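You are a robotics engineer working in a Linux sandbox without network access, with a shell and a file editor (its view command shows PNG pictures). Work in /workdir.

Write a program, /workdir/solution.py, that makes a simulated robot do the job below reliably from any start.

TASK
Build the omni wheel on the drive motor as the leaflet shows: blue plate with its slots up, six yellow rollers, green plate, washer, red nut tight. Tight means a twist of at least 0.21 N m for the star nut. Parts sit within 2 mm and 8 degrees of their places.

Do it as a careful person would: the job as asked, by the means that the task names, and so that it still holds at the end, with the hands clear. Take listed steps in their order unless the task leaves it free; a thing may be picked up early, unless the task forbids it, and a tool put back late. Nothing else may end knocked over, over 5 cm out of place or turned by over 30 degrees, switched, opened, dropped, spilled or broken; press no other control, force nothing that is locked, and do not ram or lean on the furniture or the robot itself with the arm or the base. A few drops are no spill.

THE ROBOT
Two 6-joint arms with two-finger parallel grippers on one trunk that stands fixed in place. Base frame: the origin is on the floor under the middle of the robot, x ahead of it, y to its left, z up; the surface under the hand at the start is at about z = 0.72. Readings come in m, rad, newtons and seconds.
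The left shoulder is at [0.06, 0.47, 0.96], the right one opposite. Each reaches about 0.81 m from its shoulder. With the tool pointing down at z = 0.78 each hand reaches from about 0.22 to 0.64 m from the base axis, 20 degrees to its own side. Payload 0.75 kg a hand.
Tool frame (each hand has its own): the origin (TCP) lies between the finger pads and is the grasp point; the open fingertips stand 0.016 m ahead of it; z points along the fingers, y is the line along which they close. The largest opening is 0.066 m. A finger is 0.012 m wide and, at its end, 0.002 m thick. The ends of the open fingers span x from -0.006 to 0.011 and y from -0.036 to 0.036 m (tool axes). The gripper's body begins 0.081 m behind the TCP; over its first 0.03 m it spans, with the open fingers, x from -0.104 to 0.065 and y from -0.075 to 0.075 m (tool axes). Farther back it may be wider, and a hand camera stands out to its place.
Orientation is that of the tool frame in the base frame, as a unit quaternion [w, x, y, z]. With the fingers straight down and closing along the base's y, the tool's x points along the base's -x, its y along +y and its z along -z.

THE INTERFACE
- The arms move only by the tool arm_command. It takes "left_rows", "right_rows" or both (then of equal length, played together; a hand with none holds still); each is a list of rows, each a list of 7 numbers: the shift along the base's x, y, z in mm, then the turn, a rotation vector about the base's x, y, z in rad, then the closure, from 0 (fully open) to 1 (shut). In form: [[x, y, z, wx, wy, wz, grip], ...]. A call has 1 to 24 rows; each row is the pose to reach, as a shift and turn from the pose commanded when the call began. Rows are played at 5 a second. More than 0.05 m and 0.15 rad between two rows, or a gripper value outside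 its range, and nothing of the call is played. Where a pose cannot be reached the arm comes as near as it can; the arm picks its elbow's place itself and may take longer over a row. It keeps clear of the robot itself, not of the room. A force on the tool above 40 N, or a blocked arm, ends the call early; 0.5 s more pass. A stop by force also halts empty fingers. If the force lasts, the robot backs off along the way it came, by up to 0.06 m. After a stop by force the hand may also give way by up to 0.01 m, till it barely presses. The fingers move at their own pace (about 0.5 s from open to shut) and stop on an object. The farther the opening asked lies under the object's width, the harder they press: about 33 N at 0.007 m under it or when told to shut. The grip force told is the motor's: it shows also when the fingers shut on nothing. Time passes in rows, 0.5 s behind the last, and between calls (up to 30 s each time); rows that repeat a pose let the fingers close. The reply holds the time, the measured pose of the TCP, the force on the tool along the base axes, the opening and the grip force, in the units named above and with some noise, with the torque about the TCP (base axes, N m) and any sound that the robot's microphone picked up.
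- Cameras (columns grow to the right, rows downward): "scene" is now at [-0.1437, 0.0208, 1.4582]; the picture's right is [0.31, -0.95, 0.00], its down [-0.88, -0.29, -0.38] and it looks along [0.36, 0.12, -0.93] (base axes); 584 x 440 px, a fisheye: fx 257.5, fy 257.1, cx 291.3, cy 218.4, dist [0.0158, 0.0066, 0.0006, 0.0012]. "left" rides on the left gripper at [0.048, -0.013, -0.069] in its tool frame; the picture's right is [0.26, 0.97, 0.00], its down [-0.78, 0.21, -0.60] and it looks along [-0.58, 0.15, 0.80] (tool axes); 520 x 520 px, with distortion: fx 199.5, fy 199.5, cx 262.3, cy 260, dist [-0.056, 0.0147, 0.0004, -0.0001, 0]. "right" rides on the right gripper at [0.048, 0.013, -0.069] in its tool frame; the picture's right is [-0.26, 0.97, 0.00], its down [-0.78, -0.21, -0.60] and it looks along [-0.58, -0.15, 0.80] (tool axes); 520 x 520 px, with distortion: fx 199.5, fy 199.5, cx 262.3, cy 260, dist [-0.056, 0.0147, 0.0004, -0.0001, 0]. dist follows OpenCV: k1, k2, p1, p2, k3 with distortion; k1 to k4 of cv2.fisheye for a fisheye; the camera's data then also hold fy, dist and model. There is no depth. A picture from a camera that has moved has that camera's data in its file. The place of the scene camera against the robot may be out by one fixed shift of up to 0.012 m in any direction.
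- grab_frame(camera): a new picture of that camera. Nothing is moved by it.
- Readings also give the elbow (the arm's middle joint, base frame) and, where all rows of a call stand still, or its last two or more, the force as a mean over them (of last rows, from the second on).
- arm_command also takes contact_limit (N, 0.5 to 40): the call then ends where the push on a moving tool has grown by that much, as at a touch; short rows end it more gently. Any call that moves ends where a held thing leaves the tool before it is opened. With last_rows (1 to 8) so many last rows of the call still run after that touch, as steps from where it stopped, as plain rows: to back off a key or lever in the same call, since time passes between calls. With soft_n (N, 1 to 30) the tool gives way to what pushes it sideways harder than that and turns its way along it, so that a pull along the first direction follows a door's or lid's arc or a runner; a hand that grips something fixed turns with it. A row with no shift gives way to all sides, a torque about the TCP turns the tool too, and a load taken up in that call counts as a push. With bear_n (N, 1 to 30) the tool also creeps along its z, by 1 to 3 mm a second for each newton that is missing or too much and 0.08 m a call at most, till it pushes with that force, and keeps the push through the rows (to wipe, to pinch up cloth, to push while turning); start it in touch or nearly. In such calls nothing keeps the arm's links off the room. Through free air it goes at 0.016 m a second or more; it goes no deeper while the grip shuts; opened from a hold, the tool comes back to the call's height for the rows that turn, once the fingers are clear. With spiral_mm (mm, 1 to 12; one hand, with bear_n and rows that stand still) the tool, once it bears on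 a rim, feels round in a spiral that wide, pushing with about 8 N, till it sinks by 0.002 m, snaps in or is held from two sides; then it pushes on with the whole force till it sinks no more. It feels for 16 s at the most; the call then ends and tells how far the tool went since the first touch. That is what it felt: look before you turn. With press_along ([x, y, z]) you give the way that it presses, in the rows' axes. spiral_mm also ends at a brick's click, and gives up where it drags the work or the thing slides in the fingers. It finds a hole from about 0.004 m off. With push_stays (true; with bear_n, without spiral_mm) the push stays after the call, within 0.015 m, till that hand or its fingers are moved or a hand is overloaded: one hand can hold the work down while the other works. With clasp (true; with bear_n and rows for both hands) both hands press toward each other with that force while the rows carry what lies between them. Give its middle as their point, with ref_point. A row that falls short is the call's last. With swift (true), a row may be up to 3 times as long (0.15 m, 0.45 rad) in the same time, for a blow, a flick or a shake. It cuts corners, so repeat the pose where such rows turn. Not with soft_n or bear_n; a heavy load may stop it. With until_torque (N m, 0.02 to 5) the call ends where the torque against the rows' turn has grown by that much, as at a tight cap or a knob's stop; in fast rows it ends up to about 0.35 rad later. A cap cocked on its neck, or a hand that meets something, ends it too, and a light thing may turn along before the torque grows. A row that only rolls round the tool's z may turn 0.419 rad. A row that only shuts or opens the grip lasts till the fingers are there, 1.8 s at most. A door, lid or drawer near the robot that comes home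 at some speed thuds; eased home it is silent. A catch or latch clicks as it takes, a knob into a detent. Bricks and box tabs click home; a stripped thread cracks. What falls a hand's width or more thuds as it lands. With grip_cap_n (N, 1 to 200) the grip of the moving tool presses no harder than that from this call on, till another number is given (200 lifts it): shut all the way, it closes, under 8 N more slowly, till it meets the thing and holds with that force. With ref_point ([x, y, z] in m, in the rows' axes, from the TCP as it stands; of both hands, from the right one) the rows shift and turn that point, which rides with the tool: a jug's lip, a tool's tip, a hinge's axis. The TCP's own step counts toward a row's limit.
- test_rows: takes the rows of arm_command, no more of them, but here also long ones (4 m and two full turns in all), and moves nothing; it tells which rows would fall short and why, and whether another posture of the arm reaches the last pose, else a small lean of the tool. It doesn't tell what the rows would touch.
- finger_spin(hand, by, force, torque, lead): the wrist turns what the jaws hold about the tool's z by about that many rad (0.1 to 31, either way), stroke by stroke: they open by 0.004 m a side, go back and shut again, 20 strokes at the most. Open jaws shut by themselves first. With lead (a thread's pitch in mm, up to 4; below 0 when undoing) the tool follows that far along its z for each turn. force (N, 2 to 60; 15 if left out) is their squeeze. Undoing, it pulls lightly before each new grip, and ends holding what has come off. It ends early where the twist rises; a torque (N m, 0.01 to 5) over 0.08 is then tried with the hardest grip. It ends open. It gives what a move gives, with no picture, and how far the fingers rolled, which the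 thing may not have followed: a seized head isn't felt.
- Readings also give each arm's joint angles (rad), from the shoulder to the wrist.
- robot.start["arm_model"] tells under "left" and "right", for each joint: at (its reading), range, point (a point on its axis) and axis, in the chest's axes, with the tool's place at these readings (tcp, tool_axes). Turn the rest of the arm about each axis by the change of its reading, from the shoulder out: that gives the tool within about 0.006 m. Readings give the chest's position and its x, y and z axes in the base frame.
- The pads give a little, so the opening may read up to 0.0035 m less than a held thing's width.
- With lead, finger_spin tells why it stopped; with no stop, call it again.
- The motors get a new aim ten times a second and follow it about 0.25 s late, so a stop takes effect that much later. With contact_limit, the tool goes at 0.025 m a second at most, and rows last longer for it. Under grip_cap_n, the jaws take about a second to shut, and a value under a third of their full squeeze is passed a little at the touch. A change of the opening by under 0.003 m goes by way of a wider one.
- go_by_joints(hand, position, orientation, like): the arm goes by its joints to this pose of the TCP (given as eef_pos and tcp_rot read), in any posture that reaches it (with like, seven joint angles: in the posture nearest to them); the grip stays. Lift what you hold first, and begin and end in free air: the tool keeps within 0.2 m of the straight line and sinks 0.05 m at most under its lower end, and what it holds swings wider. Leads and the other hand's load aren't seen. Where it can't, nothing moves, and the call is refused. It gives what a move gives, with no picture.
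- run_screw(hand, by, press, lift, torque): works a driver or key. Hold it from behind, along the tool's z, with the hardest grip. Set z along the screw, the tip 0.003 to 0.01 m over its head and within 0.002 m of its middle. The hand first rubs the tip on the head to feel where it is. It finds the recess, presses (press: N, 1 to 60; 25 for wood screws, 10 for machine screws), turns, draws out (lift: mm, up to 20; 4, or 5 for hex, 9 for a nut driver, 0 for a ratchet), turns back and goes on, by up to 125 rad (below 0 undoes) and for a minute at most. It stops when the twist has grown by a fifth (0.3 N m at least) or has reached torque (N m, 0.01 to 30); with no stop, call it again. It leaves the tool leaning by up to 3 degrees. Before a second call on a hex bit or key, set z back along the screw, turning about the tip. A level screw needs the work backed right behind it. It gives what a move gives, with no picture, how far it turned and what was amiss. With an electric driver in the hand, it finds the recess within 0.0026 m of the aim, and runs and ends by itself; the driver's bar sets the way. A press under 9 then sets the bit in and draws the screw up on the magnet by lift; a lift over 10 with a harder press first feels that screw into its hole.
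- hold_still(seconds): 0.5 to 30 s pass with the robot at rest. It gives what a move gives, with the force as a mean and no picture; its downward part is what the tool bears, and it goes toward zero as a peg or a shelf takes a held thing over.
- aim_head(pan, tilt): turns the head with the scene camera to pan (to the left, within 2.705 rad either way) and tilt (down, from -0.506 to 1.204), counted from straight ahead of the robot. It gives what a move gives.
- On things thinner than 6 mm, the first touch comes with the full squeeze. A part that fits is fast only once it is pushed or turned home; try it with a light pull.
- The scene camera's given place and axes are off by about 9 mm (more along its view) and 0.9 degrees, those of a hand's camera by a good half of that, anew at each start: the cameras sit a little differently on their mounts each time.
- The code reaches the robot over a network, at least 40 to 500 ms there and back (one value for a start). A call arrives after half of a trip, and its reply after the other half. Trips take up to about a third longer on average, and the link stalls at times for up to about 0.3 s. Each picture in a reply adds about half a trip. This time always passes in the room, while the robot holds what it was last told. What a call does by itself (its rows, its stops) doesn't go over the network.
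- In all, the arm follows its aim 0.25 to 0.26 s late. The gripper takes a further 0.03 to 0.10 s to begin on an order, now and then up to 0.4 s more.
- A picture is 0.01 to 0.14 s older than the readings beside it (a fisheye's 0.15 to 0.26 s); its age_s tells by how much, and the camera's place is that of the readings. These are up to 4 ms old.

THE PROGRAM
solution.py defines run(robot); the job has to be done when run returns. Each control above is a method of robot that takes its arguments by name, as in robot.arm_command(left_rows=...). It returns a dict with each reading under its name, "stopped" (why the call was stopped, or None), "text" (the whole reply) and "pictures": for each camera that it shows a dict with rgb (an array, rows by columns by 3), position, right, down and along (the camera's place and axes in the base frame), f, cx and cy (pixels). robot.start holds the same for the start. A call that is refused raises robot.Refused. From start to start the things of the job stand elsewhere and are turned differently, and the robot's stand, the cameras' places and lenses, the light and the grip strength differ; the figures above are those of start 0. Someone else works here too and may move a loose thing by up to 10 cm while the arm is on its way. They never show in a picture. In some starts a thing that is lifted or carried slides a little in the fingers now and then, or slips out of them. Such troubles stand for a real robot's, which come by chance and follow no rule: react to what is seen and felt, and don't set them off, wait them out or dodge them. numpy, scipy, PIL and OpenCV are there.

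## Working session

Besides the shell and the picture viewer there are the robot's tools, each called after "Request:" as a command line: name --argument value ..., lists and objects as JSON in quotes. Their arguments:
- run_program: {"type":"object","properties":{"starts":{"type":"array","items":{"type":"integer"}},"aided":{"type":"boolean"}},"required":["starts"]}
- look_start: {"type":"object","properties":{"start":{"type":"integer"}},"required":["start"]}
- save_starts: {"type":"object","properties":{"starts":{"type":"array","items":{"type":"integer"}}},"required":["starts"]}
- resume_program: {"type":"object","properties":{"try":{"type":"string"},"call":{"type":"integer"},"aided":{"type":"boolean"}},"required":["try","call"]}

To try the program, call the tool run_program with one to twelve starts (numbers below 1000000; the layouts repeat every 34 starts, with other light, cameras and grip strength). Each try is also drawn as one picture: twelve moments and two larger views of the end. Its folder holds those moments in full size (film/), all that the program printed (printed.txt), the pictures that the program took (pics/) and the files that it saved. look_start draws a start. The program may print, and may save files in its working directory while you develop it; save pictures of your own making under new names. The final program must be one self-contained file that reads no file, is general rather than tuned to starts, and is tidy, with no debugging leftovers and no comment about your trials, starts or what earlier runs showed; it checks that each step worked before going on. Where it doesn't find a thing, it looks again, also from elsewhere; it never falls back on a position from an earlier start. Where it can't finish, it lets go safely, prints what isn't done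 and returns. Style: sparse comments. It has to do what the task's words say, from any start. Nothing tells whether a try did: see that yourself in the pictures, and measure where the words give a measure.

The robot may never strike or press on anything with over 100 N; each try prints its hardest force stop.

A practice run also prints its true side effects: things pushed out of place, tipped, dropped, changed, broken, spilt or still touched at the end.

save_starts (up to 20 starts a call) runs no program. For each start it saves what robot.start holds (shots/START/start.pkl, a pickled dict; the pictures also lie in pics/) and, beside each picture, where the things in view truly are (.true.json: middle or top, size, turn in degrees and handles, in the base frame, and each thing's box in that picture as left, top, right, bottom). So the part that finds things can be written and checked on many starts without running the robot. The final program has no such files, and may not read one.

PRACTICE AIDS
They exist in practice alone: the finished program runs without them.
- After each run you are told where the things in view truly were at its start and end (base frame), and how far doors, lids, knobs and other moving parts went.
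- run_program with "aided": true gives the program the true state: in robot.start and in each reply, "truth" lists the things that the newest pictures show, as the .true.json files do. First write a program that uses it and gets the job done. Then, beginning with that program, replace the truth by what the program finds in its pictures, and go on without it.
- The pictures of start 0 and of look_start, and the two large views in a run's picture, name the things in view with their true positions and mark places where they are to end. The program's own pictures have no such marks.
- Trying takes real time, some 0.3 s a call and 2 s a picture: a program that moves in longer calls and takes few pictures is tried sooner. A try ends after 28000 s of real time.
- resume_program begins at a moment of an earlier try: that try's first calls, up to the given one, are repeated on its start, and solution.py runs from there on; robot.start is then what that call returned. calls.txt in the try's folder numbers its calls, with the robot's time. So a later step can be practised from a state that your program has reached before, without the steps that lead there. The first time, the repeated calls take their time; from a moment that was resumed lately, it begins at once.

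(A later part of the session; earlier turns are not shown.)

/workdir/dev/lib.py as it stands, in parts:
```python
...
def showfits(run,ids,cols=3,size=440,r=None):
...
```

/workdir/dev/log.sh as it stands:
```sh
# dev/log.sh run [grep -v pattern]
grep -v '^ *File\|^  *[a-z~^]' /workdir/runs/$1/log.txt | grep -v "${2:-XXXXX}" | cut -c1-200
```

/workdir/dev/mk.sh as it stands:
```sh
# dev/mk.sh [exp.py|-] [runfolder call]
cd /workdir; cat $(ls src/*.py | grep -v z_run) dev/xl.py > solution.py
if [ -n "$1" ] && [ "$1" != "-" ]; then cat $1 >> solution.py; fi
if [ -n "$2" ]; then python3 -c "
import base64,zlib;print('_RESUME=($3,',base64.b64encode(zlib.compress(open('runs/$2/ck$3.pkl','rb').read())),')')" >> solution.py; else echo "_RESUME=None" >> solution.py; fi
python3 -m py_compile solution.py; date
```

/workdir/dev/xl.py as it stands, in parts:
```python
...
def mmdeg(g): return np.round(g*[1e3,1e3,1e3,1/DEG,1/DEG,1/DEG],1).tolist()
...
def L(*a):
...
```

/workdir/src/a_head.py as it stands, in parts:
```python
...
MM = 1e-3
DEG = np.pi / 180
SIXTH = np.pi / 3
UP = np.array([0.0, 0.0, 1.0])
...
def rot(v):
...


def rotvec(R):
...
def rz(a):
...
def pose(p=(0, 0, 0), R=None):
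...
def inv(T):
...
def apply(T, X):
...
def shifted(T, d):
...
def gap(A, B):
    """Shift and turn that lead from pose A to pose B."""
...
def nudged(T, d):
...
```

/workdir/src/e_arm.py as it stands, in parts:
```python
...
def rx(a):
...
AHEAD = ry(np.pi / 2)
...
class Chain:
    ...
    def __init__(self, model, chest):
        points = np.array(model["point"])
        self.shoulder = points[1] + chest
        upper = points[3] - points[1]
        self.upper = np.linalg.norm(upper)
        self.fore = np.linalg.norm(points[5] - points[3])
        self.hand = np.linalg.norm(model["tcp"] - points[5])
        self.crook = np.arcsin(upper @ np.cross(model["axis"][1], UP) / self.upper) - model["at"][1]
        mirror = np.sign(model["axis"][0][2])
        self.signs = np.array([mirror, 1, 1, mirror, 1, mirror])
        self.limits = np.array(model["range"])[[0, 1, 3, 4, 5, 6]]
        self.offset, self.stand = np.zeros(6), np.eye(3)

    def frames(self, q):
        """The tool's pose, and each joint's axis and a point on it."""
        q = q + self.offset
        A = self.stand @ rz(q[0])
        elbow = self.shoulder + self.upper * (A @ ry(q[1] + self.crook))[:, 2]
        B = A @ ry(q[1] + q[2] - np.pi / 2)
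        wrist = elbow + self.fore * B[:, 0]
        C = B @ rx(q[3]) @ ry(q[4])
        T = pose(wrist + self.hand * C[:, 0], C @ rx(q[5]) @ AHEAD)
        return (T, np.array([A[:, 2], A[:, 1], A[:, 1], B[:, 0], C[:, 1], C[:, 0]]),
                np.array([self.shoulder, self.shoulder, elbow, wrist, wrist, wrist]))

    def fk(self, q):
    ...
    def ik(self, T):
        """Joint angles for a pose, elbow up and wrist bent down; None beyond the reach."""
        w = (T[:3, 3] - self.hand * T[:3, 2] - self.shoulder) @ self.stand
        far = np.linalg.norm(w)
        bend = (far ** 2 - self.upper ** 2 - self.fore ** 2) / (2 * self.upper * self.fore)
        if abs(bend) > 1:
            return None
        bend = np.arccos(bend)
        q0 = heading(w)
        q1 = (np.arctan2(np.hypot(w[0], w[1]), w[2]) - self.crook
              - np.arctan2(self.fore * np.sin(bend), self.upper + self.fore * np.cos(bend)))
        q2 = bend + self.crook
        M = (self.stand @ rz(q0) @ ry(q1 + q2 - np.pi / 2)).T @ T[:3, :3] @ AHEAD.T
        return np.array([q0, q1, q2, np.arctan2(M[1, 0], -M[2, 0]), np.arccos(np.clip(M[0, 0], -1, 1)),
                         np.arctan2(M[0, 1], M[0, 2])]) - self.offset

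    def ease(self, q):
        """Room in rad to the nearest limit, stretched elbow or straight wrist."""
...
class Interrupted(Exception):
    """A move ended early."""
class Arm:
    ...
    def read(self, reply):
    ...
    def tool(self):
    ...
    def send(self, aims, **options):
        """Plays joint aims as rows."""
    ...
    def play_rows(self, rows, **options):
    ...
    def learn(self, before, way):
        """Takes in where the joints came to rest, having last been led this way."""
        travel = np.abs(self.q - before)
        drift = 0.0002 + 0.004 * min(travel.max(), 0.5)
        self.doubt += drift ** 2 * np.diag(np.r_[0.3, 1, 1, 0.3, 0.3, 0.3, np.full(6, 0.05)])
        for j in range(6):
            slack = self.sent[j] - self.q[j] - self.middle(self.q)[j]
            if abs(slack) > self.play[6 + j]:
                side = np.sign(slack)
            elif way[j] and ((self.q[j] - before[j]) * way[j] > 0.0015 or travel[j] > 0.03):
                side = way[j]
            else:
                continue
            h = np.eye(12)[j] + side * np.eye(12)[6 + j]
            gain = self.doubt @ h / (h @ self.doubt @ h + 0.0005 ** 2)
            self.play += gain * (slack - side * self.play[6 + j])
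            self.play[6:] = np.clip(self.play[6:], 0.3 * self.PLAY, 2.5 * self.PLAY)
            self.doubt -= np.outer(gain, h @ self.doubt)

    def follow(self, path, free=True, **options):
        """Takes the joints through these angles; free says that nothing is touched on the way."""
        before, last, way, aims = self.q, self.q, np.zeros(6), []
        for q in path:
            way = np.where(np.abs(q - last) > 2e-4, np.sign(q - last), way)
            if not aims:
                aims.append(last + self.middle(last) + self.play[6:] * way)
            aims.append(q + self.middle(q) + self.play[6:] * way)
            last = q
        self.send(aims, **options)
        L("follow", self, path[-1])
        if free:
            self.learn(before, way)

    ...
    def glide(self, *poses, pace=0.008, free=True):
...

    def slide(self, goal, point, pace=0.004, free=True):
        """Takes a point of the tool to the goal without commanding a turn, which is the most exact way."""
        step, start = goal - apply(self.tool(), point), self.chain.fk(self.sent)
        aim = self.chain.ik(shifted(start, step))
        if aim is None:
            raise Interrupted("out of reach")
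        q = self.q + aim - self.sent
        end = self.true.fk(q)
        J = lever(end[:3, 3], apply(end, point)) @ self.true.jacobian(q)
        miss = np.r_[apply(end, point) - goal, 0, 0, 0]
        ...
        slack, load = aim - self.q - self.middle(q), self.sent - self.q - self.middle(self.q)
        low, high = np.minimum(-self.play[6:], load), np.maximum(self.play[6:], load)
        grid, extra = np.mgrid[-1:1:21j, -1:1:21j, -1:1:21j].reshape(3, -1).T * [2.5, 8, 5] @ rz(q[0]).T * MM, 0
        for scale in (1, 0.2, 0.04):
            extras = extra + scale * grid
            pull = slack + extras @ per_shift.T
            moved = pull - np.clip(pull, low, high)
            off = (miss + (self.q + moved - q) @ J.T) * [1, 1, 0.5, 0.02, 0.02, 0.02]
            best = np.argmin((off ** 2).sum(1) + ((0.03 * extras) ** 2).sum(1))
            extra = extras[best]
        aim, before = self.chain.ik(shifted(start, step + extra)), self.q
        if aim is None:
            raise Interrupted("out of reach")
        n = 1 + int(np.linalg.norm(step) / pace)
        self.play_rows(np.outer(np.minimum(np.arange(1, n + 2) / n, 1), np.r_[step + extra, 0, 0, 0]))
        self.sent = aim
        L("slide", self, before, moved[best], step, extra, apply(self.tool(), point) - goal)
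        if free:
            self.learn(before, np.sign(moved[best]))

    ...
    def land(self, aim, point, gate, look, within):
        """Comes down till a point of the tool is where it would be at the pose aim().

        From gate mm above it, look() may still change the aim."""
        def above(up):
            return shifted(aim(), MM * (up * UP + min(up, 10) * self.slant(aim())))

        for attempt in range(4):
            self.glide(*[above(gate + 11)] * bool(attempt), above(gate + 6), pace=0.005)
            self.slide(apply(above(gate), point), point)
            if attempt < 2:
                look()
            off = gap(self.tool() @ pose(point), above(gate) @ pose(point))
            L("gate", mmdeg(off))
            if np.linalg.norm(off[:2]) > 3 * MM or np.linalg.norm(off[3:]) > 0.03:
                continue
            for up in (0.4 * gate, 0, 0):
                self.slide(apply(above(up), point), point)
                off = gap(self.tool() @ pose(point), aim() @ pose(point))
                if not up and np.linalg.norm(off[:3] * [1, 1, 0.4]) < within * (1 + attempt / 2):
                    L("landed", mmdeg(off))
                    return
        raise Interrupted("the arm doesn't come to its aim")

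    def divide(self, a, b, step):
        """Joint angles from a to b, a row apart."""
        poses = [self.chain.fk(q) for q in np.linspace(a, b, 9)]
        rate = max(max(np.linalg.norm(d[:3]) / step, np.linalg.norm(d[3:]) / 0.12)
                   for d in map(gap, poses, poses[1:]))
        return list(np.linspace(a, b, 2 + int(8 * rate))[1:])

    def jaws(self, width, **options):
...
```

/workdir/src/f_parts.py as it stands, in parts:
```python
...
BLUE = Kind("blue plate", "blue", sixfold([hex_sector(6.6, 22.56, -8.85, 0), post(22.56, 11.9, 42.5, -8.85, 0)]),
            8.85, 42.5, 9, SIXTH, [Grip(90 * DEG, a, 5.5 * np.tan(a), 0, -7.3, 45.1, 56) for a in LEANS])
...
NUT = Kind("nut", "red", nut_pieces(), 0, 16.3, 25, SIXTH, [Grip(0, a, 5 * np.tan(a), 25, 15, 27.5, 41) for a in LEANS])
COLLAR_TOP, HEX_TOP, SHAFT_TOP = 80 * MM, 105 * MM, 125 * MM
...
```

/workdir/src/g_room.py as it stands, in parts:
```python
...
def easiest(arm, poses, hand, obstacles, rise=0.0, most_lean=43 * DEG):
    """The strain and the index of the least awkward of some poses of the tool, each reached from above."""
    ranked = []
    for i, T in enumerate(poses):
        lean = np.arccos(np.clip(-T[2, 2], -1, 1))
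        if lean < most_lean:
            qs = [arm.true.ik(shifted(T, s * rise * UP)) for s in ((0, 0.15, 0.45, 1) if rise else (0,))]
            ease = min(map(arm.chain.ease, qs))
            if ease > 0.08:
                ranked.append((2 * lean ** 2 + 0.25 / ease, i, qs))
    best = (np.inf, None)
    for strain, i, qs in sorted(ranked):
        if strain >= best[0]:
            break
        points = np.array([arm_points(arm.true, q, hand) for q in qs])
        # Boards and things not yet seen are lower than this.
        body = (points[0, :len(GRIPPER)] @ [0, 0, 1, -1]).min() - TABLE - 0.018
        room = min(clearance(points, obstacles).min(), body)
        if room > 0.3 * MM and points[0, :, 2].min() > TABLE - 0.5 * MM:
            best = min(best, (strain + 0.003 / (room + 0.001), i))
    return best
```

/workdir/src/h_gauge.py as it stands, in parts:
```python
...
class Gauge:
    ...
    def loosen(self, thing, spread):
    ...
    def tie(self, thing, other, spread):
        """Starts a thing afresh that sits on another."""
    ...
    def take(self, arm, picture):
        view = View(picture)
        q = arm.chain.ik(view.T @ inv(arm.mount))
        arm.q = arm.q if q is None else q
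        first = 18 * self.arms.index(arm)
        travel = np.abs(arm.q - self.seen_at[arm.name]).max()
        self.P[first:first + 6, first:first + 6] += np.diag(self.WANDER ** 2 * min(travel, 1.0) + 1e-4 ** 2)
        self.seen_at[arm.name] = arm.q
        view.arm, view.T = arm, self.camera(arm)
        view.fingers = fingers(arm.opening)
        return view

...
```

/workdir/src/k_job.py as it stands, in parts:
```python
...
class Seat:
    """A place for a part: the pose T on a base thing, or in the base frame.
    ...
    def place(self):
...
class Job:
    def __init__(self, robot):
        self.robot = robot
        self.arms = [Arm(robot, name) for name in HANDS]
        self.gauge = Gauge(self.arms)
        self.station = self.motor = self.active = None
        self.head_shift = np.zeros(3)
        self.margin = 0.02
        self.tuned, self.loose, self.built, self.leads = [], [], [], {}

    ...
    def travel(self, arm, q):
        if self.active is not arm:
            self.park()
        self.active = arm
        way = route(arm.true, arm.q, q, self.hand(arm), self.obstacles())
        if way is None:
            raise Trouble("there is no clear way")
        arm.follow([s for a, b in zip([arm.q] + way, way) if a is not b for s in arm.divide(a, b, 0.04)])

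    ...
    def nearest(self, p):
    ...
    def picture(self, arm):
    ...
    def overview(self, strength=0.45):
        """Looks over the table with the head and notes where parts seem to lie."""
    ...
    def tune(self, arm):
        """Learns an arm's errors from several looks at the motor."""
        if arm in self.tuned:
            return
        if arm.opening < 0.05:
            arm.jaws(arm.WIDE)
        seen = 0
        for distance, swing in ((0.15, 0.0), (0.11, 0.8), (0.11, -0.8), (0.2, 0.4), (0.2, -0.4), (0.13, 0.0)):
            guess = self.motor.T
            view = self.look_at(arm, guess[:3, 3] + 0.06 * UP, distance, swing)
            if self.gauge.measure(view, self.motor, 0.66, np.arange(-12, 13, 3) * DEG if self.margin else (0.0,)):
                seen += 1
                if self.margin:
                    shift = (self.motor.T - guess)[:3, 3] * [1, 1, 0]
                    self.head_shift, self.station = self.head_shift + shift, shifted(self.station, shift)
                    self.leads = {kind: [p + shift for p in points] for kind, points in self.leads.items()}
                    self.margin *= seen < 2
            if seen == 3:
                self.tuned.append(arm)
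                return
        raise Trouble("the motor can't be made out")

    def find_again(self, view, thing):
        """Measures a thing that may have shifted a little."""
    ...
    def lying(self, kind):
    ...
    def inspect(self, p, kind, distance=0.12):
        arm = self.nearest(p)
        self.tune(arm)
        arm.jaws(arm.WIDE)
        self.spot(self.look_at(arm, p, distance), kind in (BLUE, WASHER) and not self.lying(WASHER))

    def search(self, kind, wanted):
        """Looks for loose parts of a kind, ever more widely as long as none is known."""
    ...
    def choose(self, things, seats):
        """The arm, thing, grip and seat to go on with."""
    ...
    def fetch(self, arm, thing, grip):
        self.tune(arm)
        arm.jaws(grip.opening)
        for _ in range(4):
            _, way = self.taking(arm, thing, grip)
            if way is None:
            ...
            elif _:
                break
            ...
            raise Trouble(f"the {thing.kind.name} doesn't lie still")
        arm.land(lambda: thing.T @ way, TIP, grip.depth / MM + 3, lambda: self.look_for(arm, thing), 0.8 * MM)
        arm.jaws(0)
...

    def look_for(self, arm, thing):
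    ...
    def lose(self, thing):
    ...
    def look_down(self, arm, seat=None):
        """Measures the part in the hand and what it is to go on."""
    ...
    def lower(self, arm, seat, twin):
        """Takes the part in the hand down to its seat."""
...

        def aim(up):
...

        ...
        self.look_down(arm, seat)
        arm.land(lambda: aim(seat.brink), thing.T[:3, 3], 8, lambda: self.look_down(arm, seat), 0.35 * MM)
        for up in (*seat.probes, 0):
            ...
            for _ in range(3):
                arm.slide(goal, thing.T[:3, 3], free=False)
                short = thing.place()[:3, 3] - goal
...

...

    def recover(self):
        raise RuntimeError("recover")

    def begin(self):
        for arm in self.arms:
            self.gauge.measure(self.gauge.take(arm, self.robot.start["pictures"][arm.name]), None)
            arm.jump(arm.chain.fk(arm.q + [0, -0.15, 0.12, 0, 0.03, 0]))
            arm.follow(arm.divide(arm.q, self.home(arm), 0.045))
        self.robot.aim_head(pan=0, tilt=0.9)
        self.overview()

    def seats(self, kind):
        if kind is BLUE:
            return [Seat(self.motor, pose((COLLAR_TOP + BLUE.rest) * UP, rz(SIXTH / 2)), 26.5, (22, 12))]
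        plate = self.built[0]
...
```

```bash
cd /workdir && cat > tmp/t.py <<'E'
import numpy as np
np.set_printoptions(precision=1,suppress=True,linewidth=250)
for s in (18,31):
    D=np.load(f'runs/014_start{s}/D.npy'); cum=np.cumsum(D[:,2:5],0); pos=D[:,5:8]-D[0,5:8]; sl=cum-pos; tag=D[:,0]; print(s)
    for t in range(1,4):
        i=np.flatnonzero(tag==t)
        for j in np.array_split(i,{2:3,3:2}.get(t,1)):
            print(t,'slack',sl[j,1]); print('  pos  ',pos[j,1]);print('  q0   ',(D[j,8]-D[0,8])*1e3);print('  q3   ',(D[j,11]-D[0,11])*1e3)
E
python3 tmp/t.py
```

```text
18
1 slack [8.4 8.6 8.8 7.9 8.2 8.4 8.7 8.8 9.1 7.9 8.2 8.5]
  pos   [0.  0.2 0.4 1.7 1.8 2.  2.1 2.4 2.5 4.1 4.2 4.3]
  q0    [0.  0.6 1.  3.4 3.6 3.9 4.3 4.7 4.8 7.8 8.  8.8]
  q3    [ 0.  -1.2 -1.4 -2.1 -2.1 -2.2 -2.5 -2.  -2.  -3.4 -3.4 -5.6]
2 slack [3.3 2.8 2.2 1.6 1.  0.6 1.  0.7 1.6 1.4 1.1 1.  1.9]
  pos   [ 4.5  4.4  4.4  4.4  4.4  4.2  3.2  2.9  1.4  1.   0.7  0.2 -1.3]
  q0    [ 8.6  8.3  8.2  8.2  7.9  7.5  5.6  5.1  2.1  1.5  0.5 -0.2 -3.1]
  q3    [-3.9 -3.1 -2.7 -2.7 -2.  -1.6 -1.2 -0.5  0.5  0.8  2.2  2.3  3.2]
2 slack [7.1 7.8 8.4 8.9 8.2 8.6 8.6 8.2 8.7 8.5 8.4 7.9 8.3]
  pos   [-1.5 -1.6 -1.6 -1.5 -0.2 -0.   0.6  1.6  1.7  2.5  3.2  4.3  4.5]
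  q0    [-3.  -3.3 -3.2 -2.9 -0.3 -0.   1.1  3.1  3.5  4.9  6.2  8.5  8.7]
  q3    [ 1.7  2.   2.   1.6  0.1  0.1 -0.4 -1.5 -2.  -2.5 -3.  -4.4 -4.4]
2 slack [3.2 2.5 1.8 1.4 1.4 0.9 1.1 1.3 1.1 0.9 1.4 1.5 1.7]
  pos   [ 4.6  4.7  4.8  4.6  4.   3.9  3.1  2.3  1.9  1.5  0.4 -0.3 -1.1]
  q0    [ 8.9  8.9  8.8  8.6  7.1  7.   5.5  4.   3.1  2.4  0.4 -1.3 -2.7]
  q3    [-4.  -3.2 -2.8 -2.9 -1.5 -1.5 -1.1 -0.6  0.2  0.3  0.7  3.1  3.4]
3 slack [9.3 9.3 8.8 9.2 2.5 2.5 2.2 1.8 8.4 8.3 8.7 9. ]
  pos   [ 0.8  0.8  1.8  1.9 -0.9 -0.9 -1.1 -1.2  1.7  1.8  1.9  2.1]
  q0    [ 1.6  1.7  3.6  3.8 -2.  -2.3 -2.6 -2.8  3.5  3.6  3.8  4. ]
  q3    [-1.  -0.9 -2.  -2.   1.7  2.6  2.8  2.8 -2.  -2.  -2.  -2. ]
3 slack [2.2 2.3 2.  1.9 9.5 9.4 9.1 9.4 2.  2.1 1.7 2.1]
  pos   [-0.6 -0.7 -0.9 -1.3  0.6  0.7  1.5  1.7 -0.4 -0.5 -0.6 -1.5]
  q0    [-1.5 -2.  -2.2 -3.1  1.3  1.5  3.1  3.4 -0.9 -1.6 -1.8 -3.6]
  q3    [ 1.7  2.7  2.6  3.5 -0.9 -0.9 -2.  -2.   1.   2.8  2.8  3.5]
31
1 slack [ 8.3  8.6  9.   9.4  9.7  9.9 10.2 10.4  9.3  9.6  9.9  9.8]
  pos   [0.1 0.2 0.2 0.2 0.3 0.5 0.6 0.8 2.3 2.4 2.5 3. ]
  q0    [0.1 0.2 0.3 0.5 0.6 0.7 0.9 1.1 3.8 4.  4.1 5.1]
  q3    [ 0.5  0.5  0.5 -0.5 -0.4  0.2  0.3  0.3 -0.  -0.  -0.  -0.7]
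2 slack [4.5 4.  3.3 2.8 2.3 1.8 2.3 1.7 2.7 2.6 2.9 3.  3.2]
  pos   [ 3.3  3.2  3.3  3.2  3.1  3.   1.9  1.9  0.3 -0.2 -1.1 -1.8 -2.6]
  q0    [ 5.   4.8  4.6  4.5  4.3  4.2  1.9  1.9 -0.9 -1.7 -3.5 -4.8 -6.2]
  q3    [1.5 1.8 2.8 2.8 2.8 2.8 4.4 4.4 4.6 4.4 5.6 6.  6.2]
2 slack [ 8.2  8.8  9.4 10.  10.  10.   9.6 10.1 10.7  9.6 10.1 10.6  9.5]
  pos   [-2.6 -2.6 -2.6 -2.6 -2.  -1.4 -0.4 -0.3 -0.3  1.4  1.5  1.6  3.3]
  q0    [-6.3 -6.5 -6.6 -6.3 -4.8 -3.7 -2.1 -1.9 -1.6  1.5  1.6  2.   5.1]
  q3    [6.2 7.4 7.4 6.5 4.8 4.6 4.8 4.6 3.9 3.2 3.1 2.7 1.6]
2 slack [4.3 3.8 3.1 2.5 2.3 2.1 2.8 2.7 2.6 2.8 3.1 3.2 3.6]
  pos   [ 3.5  3.4  3.5  3.5  3.1  2.7  1.4  0.9  0.4 -0.4 -1.3 -2.  -3. ]
  q0    [ 5.3  5.3  5.2  5.1  4.3  3.6  1.1  0.4 -0.6 -2.1 -3.9 -5.1 -6.9]
  q3    [1.8 1.2 2.  2.3 2.7 3.  3.8 4.  4.1 4.6 5.6 5.9 6.2]
3 slack [10.4 10.2 10.7 11.1  3.1  3.3  3.4  3.  10.   9.9  9.5 10. ]
  pos   [-0.3 -0.1 -0.1  0.  -1.5 -1.7 -2.3 -2.4  0.1  0.2  1.1  1.1]
  q0    [-1.6 -1.4 -1.1 -0.9 -4.3 -4.5 -5.7 -6.  -0.9 -0.7  0.9  1. ]
  q3    [4.  4.1 2.9 3.  5.7 5.7 6.7 6.7 3.5 3.6 3.1 3.1]
3 slack [ 2.8  2.8  2.9  2.4 10.6 10.5 10.1 10.5  3.6  3.7  3.8  3.4]
  pos   [-1.2 -1.2 -1.8 -1.8 -0.5 -0.4  0.5  0.6 -2.  -2.1 -2.7 -2.8]
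  q0    [-3.8 -3.9 -4.8 -4.9 -2.2 -2.1 -0.2  0.1 -5.1 -5.4 -6.6 -6.7]
  q3    [6.2 6.3 6.4 6.3 4.6 4.6 3.4 3.  6.2 6.2 6.9 6.9]
```

```bash
cd /workdir
python3 - <<'E'
s=open('src/e_arm.py').read()
# exact tool frame
s=s.replace('''        self.offset, self.stand = np.zeros(6), np.eye(3)
''','''        self.offset, self.stand, self.ahead = np.zeros(6), np.eye(3), AHEAD
        turned = self.fk(np.array(model["at"])[[0, 1, 3, 4, 5, 6]] * self.signs)[:3, :3]
        self.ahead = AHEAD @ rot(rotvec(turned.T @ np.transpose(model["tool_axes"])))
''').replace("C @ rx(q[5]) @ AHEAD)","C @ rx(q[5]) @ self.ahead)").replace("@ T[:3, :3] @ AHEAD.T","@ T[:3, :3] @ self.ahead.T")
s=s.replace("w = (T[:3, 3] - self.hand * T[:3, 2] - self.shoulder) @ self.stand","w = (T[:3, 3] - self.hand * T[:3, :3] @ self.ahead[0] - self.shoulder) @ self.stand")
s=s.replace("0.0005 ** 2)","0.0009 ** 2)")
s=s.replace('''    def follow(self, path, free=True, **options):''','''    def follow(self, path, free=True, settle=0, **options):''').replace("self.send(aims, **options)","self.send(aims + aims[-1:] * settle, **options)")
s=s.replace('''    def slide(self, goal, point, pace=0.004, free=True):
        """Takes a point of the tool to the goal without commanding a turn, which is the most exact way."""''','''    def slide(self, goal, point, lax=0.06, free=True):
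        """Takes a point of the tool to the goal without commanding a turn, which is the most exact way.

        The higher lax is, the greater a miss is put up with rather than turning a joint back."""''')
s=s.replace("((0.03 * extras) ** 2)","((lax * extras) ** 2)").replace("np.linalg.norm(step) / pace)\n        self.play_rows(np.outer(np.minimum(np.arange(1, n + 2) / n, 1), np.r_[step + extra","np.linalg.norm(step) / 0.004)\n        self.play_rows(np.outer(np.minimum(np.arange(1, n + 2) / n, 1), np.r_[step + extra")
a=s.index("        for attempt in range(4):\n            self.glide("); b=s.index("    def divide(")
s=s[:a]+'''        def miss(up):
            return gap(self.tool() @ pose(point), above(up) @ pose(point))

        for attempt in range(5):
            self.glide(above(gate + 14), above(gate + 6), pace=0.0045)
            self.slide(apply(above(gate), point), point, 0.15)
            look()
            L("gate", mmdeg(miss(gate)))
            if np.linalg.norm(miss(gate)[:2]) > 3 * MM or np.linalg.norm(miss(gate)[3:]) > 0.035:
                continue
            self.slide(apply(above(0.4 * gate), point), point, 0.12)
            for lax in (0.07, 0.04, 0.04):
                self.slide(apply(aim(), point), point, lax)
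                if np.linalg.norm(miss(0)[:3] * [1, 1, 0.4]) < within * (1 + attempt / 3):
                    L("landed", mmdeg(miss(0)))
                    return
        raise Interrupted("the arm doesn't come to its aim")

    def rest(self):
        self.read(self.robot.hold_still(seconds=0.5))

'''+s[b:]
open('src/e_arm.py','w').write(s)

s=open('src/h_gauge.py').read()
s=s.replace('''        q = arm.chain.ik(view.T @ inv(arm.mount))
        arm.q = arm.q if q is None else q
''','')
open('src/h_gauge.py','w').write(s)

s=open('src/g_room.py').read()
s=s.replace("0.25 / ease","0.35 / ease")
open('src/g_room.py','w').write(s)

s=open('src/k_job.py').read()
s=s.replace("for s in arm.divide(a, b, 0.04)])","for s in arm.divide(a, b, 0.04)], settle=2)\n        self.clear = arm.tool()[2, 3]")
s=s.replace("self.station = self.motor = self.active = None","self.station = self.motor = self.active = self.clear = None")
s=s.replace('''        if arm in self.tuned:
            return
        if arm.opening < 0.05:
            arm.jaws(arm.WIDE)
''','')
s=s.replace('''                self.tuned.append(arm)
''','').replace("        self.tune(arm)\n","").replace("self.tuned, self.loose, self.built, self.leads = [], [], [], {}","self.loose, self.built, self.leads = [], [], {}")
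s=s.replace('''        self.overview()

    def seats''','''        self.overview()
        for arm in sorted(self.arms, key=lambda a: a is self.nearest((self.leads[BLUE] or [self.motor.T[:3, 3]])[0])):
            self.tune(arm)

    def seats''')
s=s.replace("np.arange(-12, 13, 3) * DEG if self.margin else (0.0,)","(0.0,) if seen else np.arange(-12, 13, 3) * DEG")
s=s.replace("lambda: self.look_for(arm, thing), 0.8 * MM)","lambda: self.look_for(arm, thing), 1.0 * MM)").replace("self.look_down(arm, seat), 0.35 * MM)","self.look_down(arm, seat), 0.65 * MM)")
s=s.replace("arm.slide(goal, thing.T[:3, 3], free=False)","arm.slide(goal, thing.T[:3, 3], 0.2, False)")
s=s.replace('''    def recover(self):
        raise RuntimeError("recover")
''','''    def recover(self):
        """Gets the hand clear after a step that went wrong."""
        arm = self.active
        if arm is None:
            return
        arm.rest()
        if arm.held and arm.opening < arm.grip.width - 5 * MM:
            self.lose(arm.held)
            arm.held = None
        rise = self.clear - arm.tool()[2, 3]
        if rise > 8 * MM:
            arm.glide(shifted(arm.tool(), rise * UP), free=False)
''')
open('src/k_job.py','w').write(s)
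E
python3 - <<'E'
import json,glob,collections
c=collections.Counter()
for s in range(34):
    t=json.load(open(f'/workdir/shots/{s}/pics/000_scene.true.json')); t=t['things'] if isinstance(t,dict) else t
    for x in t:
        if x['name']!='wheel roller': c[x['name'],x.get('tilt'),x['centre'][2]]+=1
print(c); print(t[0])
E
cat > tmp/e.py <<'E'
def main(job):
    job.begin(); kind=NUT
    job.search(NUT,1)
    seat=Seat(job.motor,pose((SHAFT_TOP-4*MM)*UP),6,(2,))
    arm,thing,grip,seat=job.choose(job.lying(NUT),[seat]); L('plan',arm.name,thing,NUT.grips.index(grip))
    job.fetch(arm,thing,grip)
    L('checkpoint',job,kind,[seat])
    resume(job,kind,[seat])
def resume(job,kind,seats):
    seat=seats[0]; arm=job.active; thing=arm.held; grip=arm.grip; robot=job.robot
    best=(np.inf,None)
    for twin in NUT.twins:
        A=seat.tool(twin@inv(thing.T)); B=seat.tool(pose(R=rz(-SIXTH))@twin@inv(thing.T))
        e=min(arm.chain.ease(arm.true.ik(shifted(T,0.03*UP))) for T in (A,B)); L('ease',e)
        best=min(best,(-e,twin),key=lambda b:b[0])
    twin=best[1]
    try: job.lower(arm,seat,twin)
    except Trouble as t: L('trouble',t)
    def tr(): 
        r=arm.reply; t=[x for x in (r['truth']['things'] if isinstance(r['truth'],dict) else r['truth']) if x['name']=='star nut']
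        return ([(x['centre'],x['yaw'],x['tilt']) for x in t],r[arm.name+'_ft_torque'],r[arm.name+'_wrist_force'],arm.opening,mmdeg(gap(arm.chain.fk(arm.sent),arm.chain.fk(arm.q))))
    job.look_down(arm,seat); L('truth',tr())
    z=thing.place()[2,3]; held=inv(thing.T); c=seat.place()
    def at(a,z): return pose(np.r_[c[:2,3],z],rz(a)@c[:3,:3])@twin@held
    for k in range(14):
        arm.glide(*[at(-SIXTH*s,z-1.5*MM) for s in np.linspace(0,1,8)[1:]],pace=0.03,free=False); L('turned',tr())
        arm.jaws(grip.width+9*MM); arm.rest(); L('open',tr())
        if arm.held:
            thing.T,thing.holder,arm.held=thing.place(),None,None; job.gauge.tie(thing,job.motor,[1,1,2,30,30,40])
        else: thing.T=nudged(thing.T,np.r_[0,0,0,0,0,-SIXTH]); job.gauge.loosen(thing,[0,0,0,0,0,100])
        arm.glide(*[at(-SIXTH*s,z) for s in np.linspace(1,0,8)[1:]],pace=0.03)
        arm.rest(); ok=job.find_again(job.picture(arm),thing); L('nut',ok,thing,tr()); z=thing.T[2,3]
        arm.jaws(0)
E
sh dev/mk.sh tmp/e.py
```

```text
Counter({('slotted plate', 0, 0.742): 34, ('cover plate', 0, 0.728): 34, ('thick washer', 0, 0.741): 34, ('star nut', 0, 0.732): 34, ('plate holder', 0, 0.731): 34, ('roller holder', 0, 0.726): 34, ('wheel leaflet', 0, 0.853): 32})
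{'name': 'slotted plate', 'centre': [0.416, -0.311, 0.742], 'size': [0.082, 0.085, 0.01], 'yaw': -82.0, 'tilt': 0, 'foot_top_z': [0.737, 0.747], 'box': [305, 251, 329, 269]}
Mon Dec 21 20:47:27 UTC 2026
```

Request:
run_program --starts '[0,10]' --aided true

```text
start 0: the program ran to its end; ended at 299 s after 147 calls; force stops 0; side effects: ow nut is still touched; picture: runs/015_start0/film.png
truly, at the start (base frame, m): slotted plate middle [0.392, -0.138, 0.742], turned -71.0 degrees; wheel roller middle [0.278, 0.31, 0.73], turned -59.0 degrees; wheel roller middle [0.281, 0.178, 0.73], turned 8.0 degrees; wheel roller middle [0.286, 0.049, 0.73], turned -111.0 degrees; wheel roller middle [0.364, 0.063, 0.73], turned -4.0 degrees; wheel roller middle [0.332, 0.163, 0.739], turned 120.0 degrees; wheel roller middle [0.417, 0.138, 0.73], turned 88.0 degrees; cover plate middle [0.558, -0.148, 0.728], turned 31.0 degrees; thick washer middle [0.406, -0.222, 0.741], turned -81.0 degrees; star nut middle [0.355, -0.014, 0.732], turned 143.0 degrees; plate holder middle [0.397, -0.167, 0.731], turned -81.0 degrees; roller holder middle [0.355, 0.2, 0.726], turned -90.0 degrees; wheel leaflet middle [0.543, 0.301, 0.853], turned -90.0 degrees
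truly, at the end (base frame, m): slotted plate middle [0.392, -0.138, 0.742], turned -71.0 degrees; wheel roller middle [0.278, 0.31, 0.73], turned -59.0 degrees; wheel roller middle [0.281, 0.178, 0.73], turned 8.0 degrees; wheel roller middle [0.286, 0.049, 0.73], turned -111.0 degrees; wheel roller middle [0.364, 0.063, 0.73], turned -4.0 degrees; wheel roller middle [0.332, 0.163, 0.739], turned 120.0 degrees; wheel roller middle [0.417, 0.138, 0.73], turned 88.0 degrees; cover plate middle [0.558, -0.148, 0.728], turned 31.0 degrees; star nut middle [0.45, 0.015, 0.848], turned 1.0 degrees; plate holder middle [0.397, -0.167, 0.731], turned -81.0 degrees; roller holder middle [0.355, 0.2, 0.726], turned -90.0 degrees; wheel leaflet middle [0.543, 0.301, 0.853], turned -90.0 degrees
real 409 sim 299 calls 147

start 10: the program ran to its end; ended at 62 s after 28 calls; force stops 0; side effects: none; picture: runs/015_start10/film.png
truly, at the start (base frame, m): slotted plate middle [0.404, -0.184, 0.742], turned -67.0 degrees; wheel roller middle [0.31, 0.026, 0.73], turned 84.0 degrees; wheel roller middle [0.374, -0.053, 0.731], turned -154.0 degrees; wheel roller middle [0.377, 0.125, 0.739], turned -152.0 degrees; wheel roller middle [0.365, 0.307, 0.73], turned -124.0 degrees; wheel roller middle [0.295, 0.209, 0.73], turned 84.0 degrees; wheel roller middle [0.364, -0.014, 0.73], turned -172.0 degrees; cover plate middle [0.561, -0.302, 0.728], turned -148.0 degrees; thick washer middle [0.424, -0.266, 0.741], turned -77.0 degrees; star nut middle [0.584, -0.187, 0.732], turned -79.0 degrees; roller holder middle [0.383, 0.14, 0.726], turned -91.0 degrees; plate holder middle [0.411, -0.213, 0.731], turned -77.0 degrees; wheel leaflet middle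 [0.541, 0.255, 0.853], turned -90.0 degrees
truly, at the end (base frame, m): slotted plate middle [0.404, -0.184, 0.742], turned -67.0 degrees; wheel roller middle [0.31, 0.026, 0.73], turned 84.0 degrees; wheel roller middle [0.374, -0.053, 0.731], turned -154.0 degrees; wheel roller middle [0.295, 0.209, 0.73], turned 84.0 degrees; wheel roller middle [0.364, -0.014, 0.73], turned -172.0 degrees; cover plate middle [0.561, -0.302, 0.728], turned -148.0 degrees; thick washer middle [0.424, -0.266, 0.741], turned -77.0 degrees; star nut middle [0.584, -0.187, 0.732], turned -79.0 degrees; plate holder middle [0.411, -0.213, 0.731], turned -77.0 degrees; roller holder middle [0.383, 0.14, 0.726], turned -91.0 degrees; wheel leaflet middle [0.541, 0.255, 0.853], turned -90.0 degrees
~~~~~~~^^^^^^^^^^^^^^^^^^^^^^^^
  File "solution.py", line 1249, in travel
    raise Trouble("there is no clear way")
<run_path>.Trouble: there is no clear way

real 91 sim 62 calls 28
```

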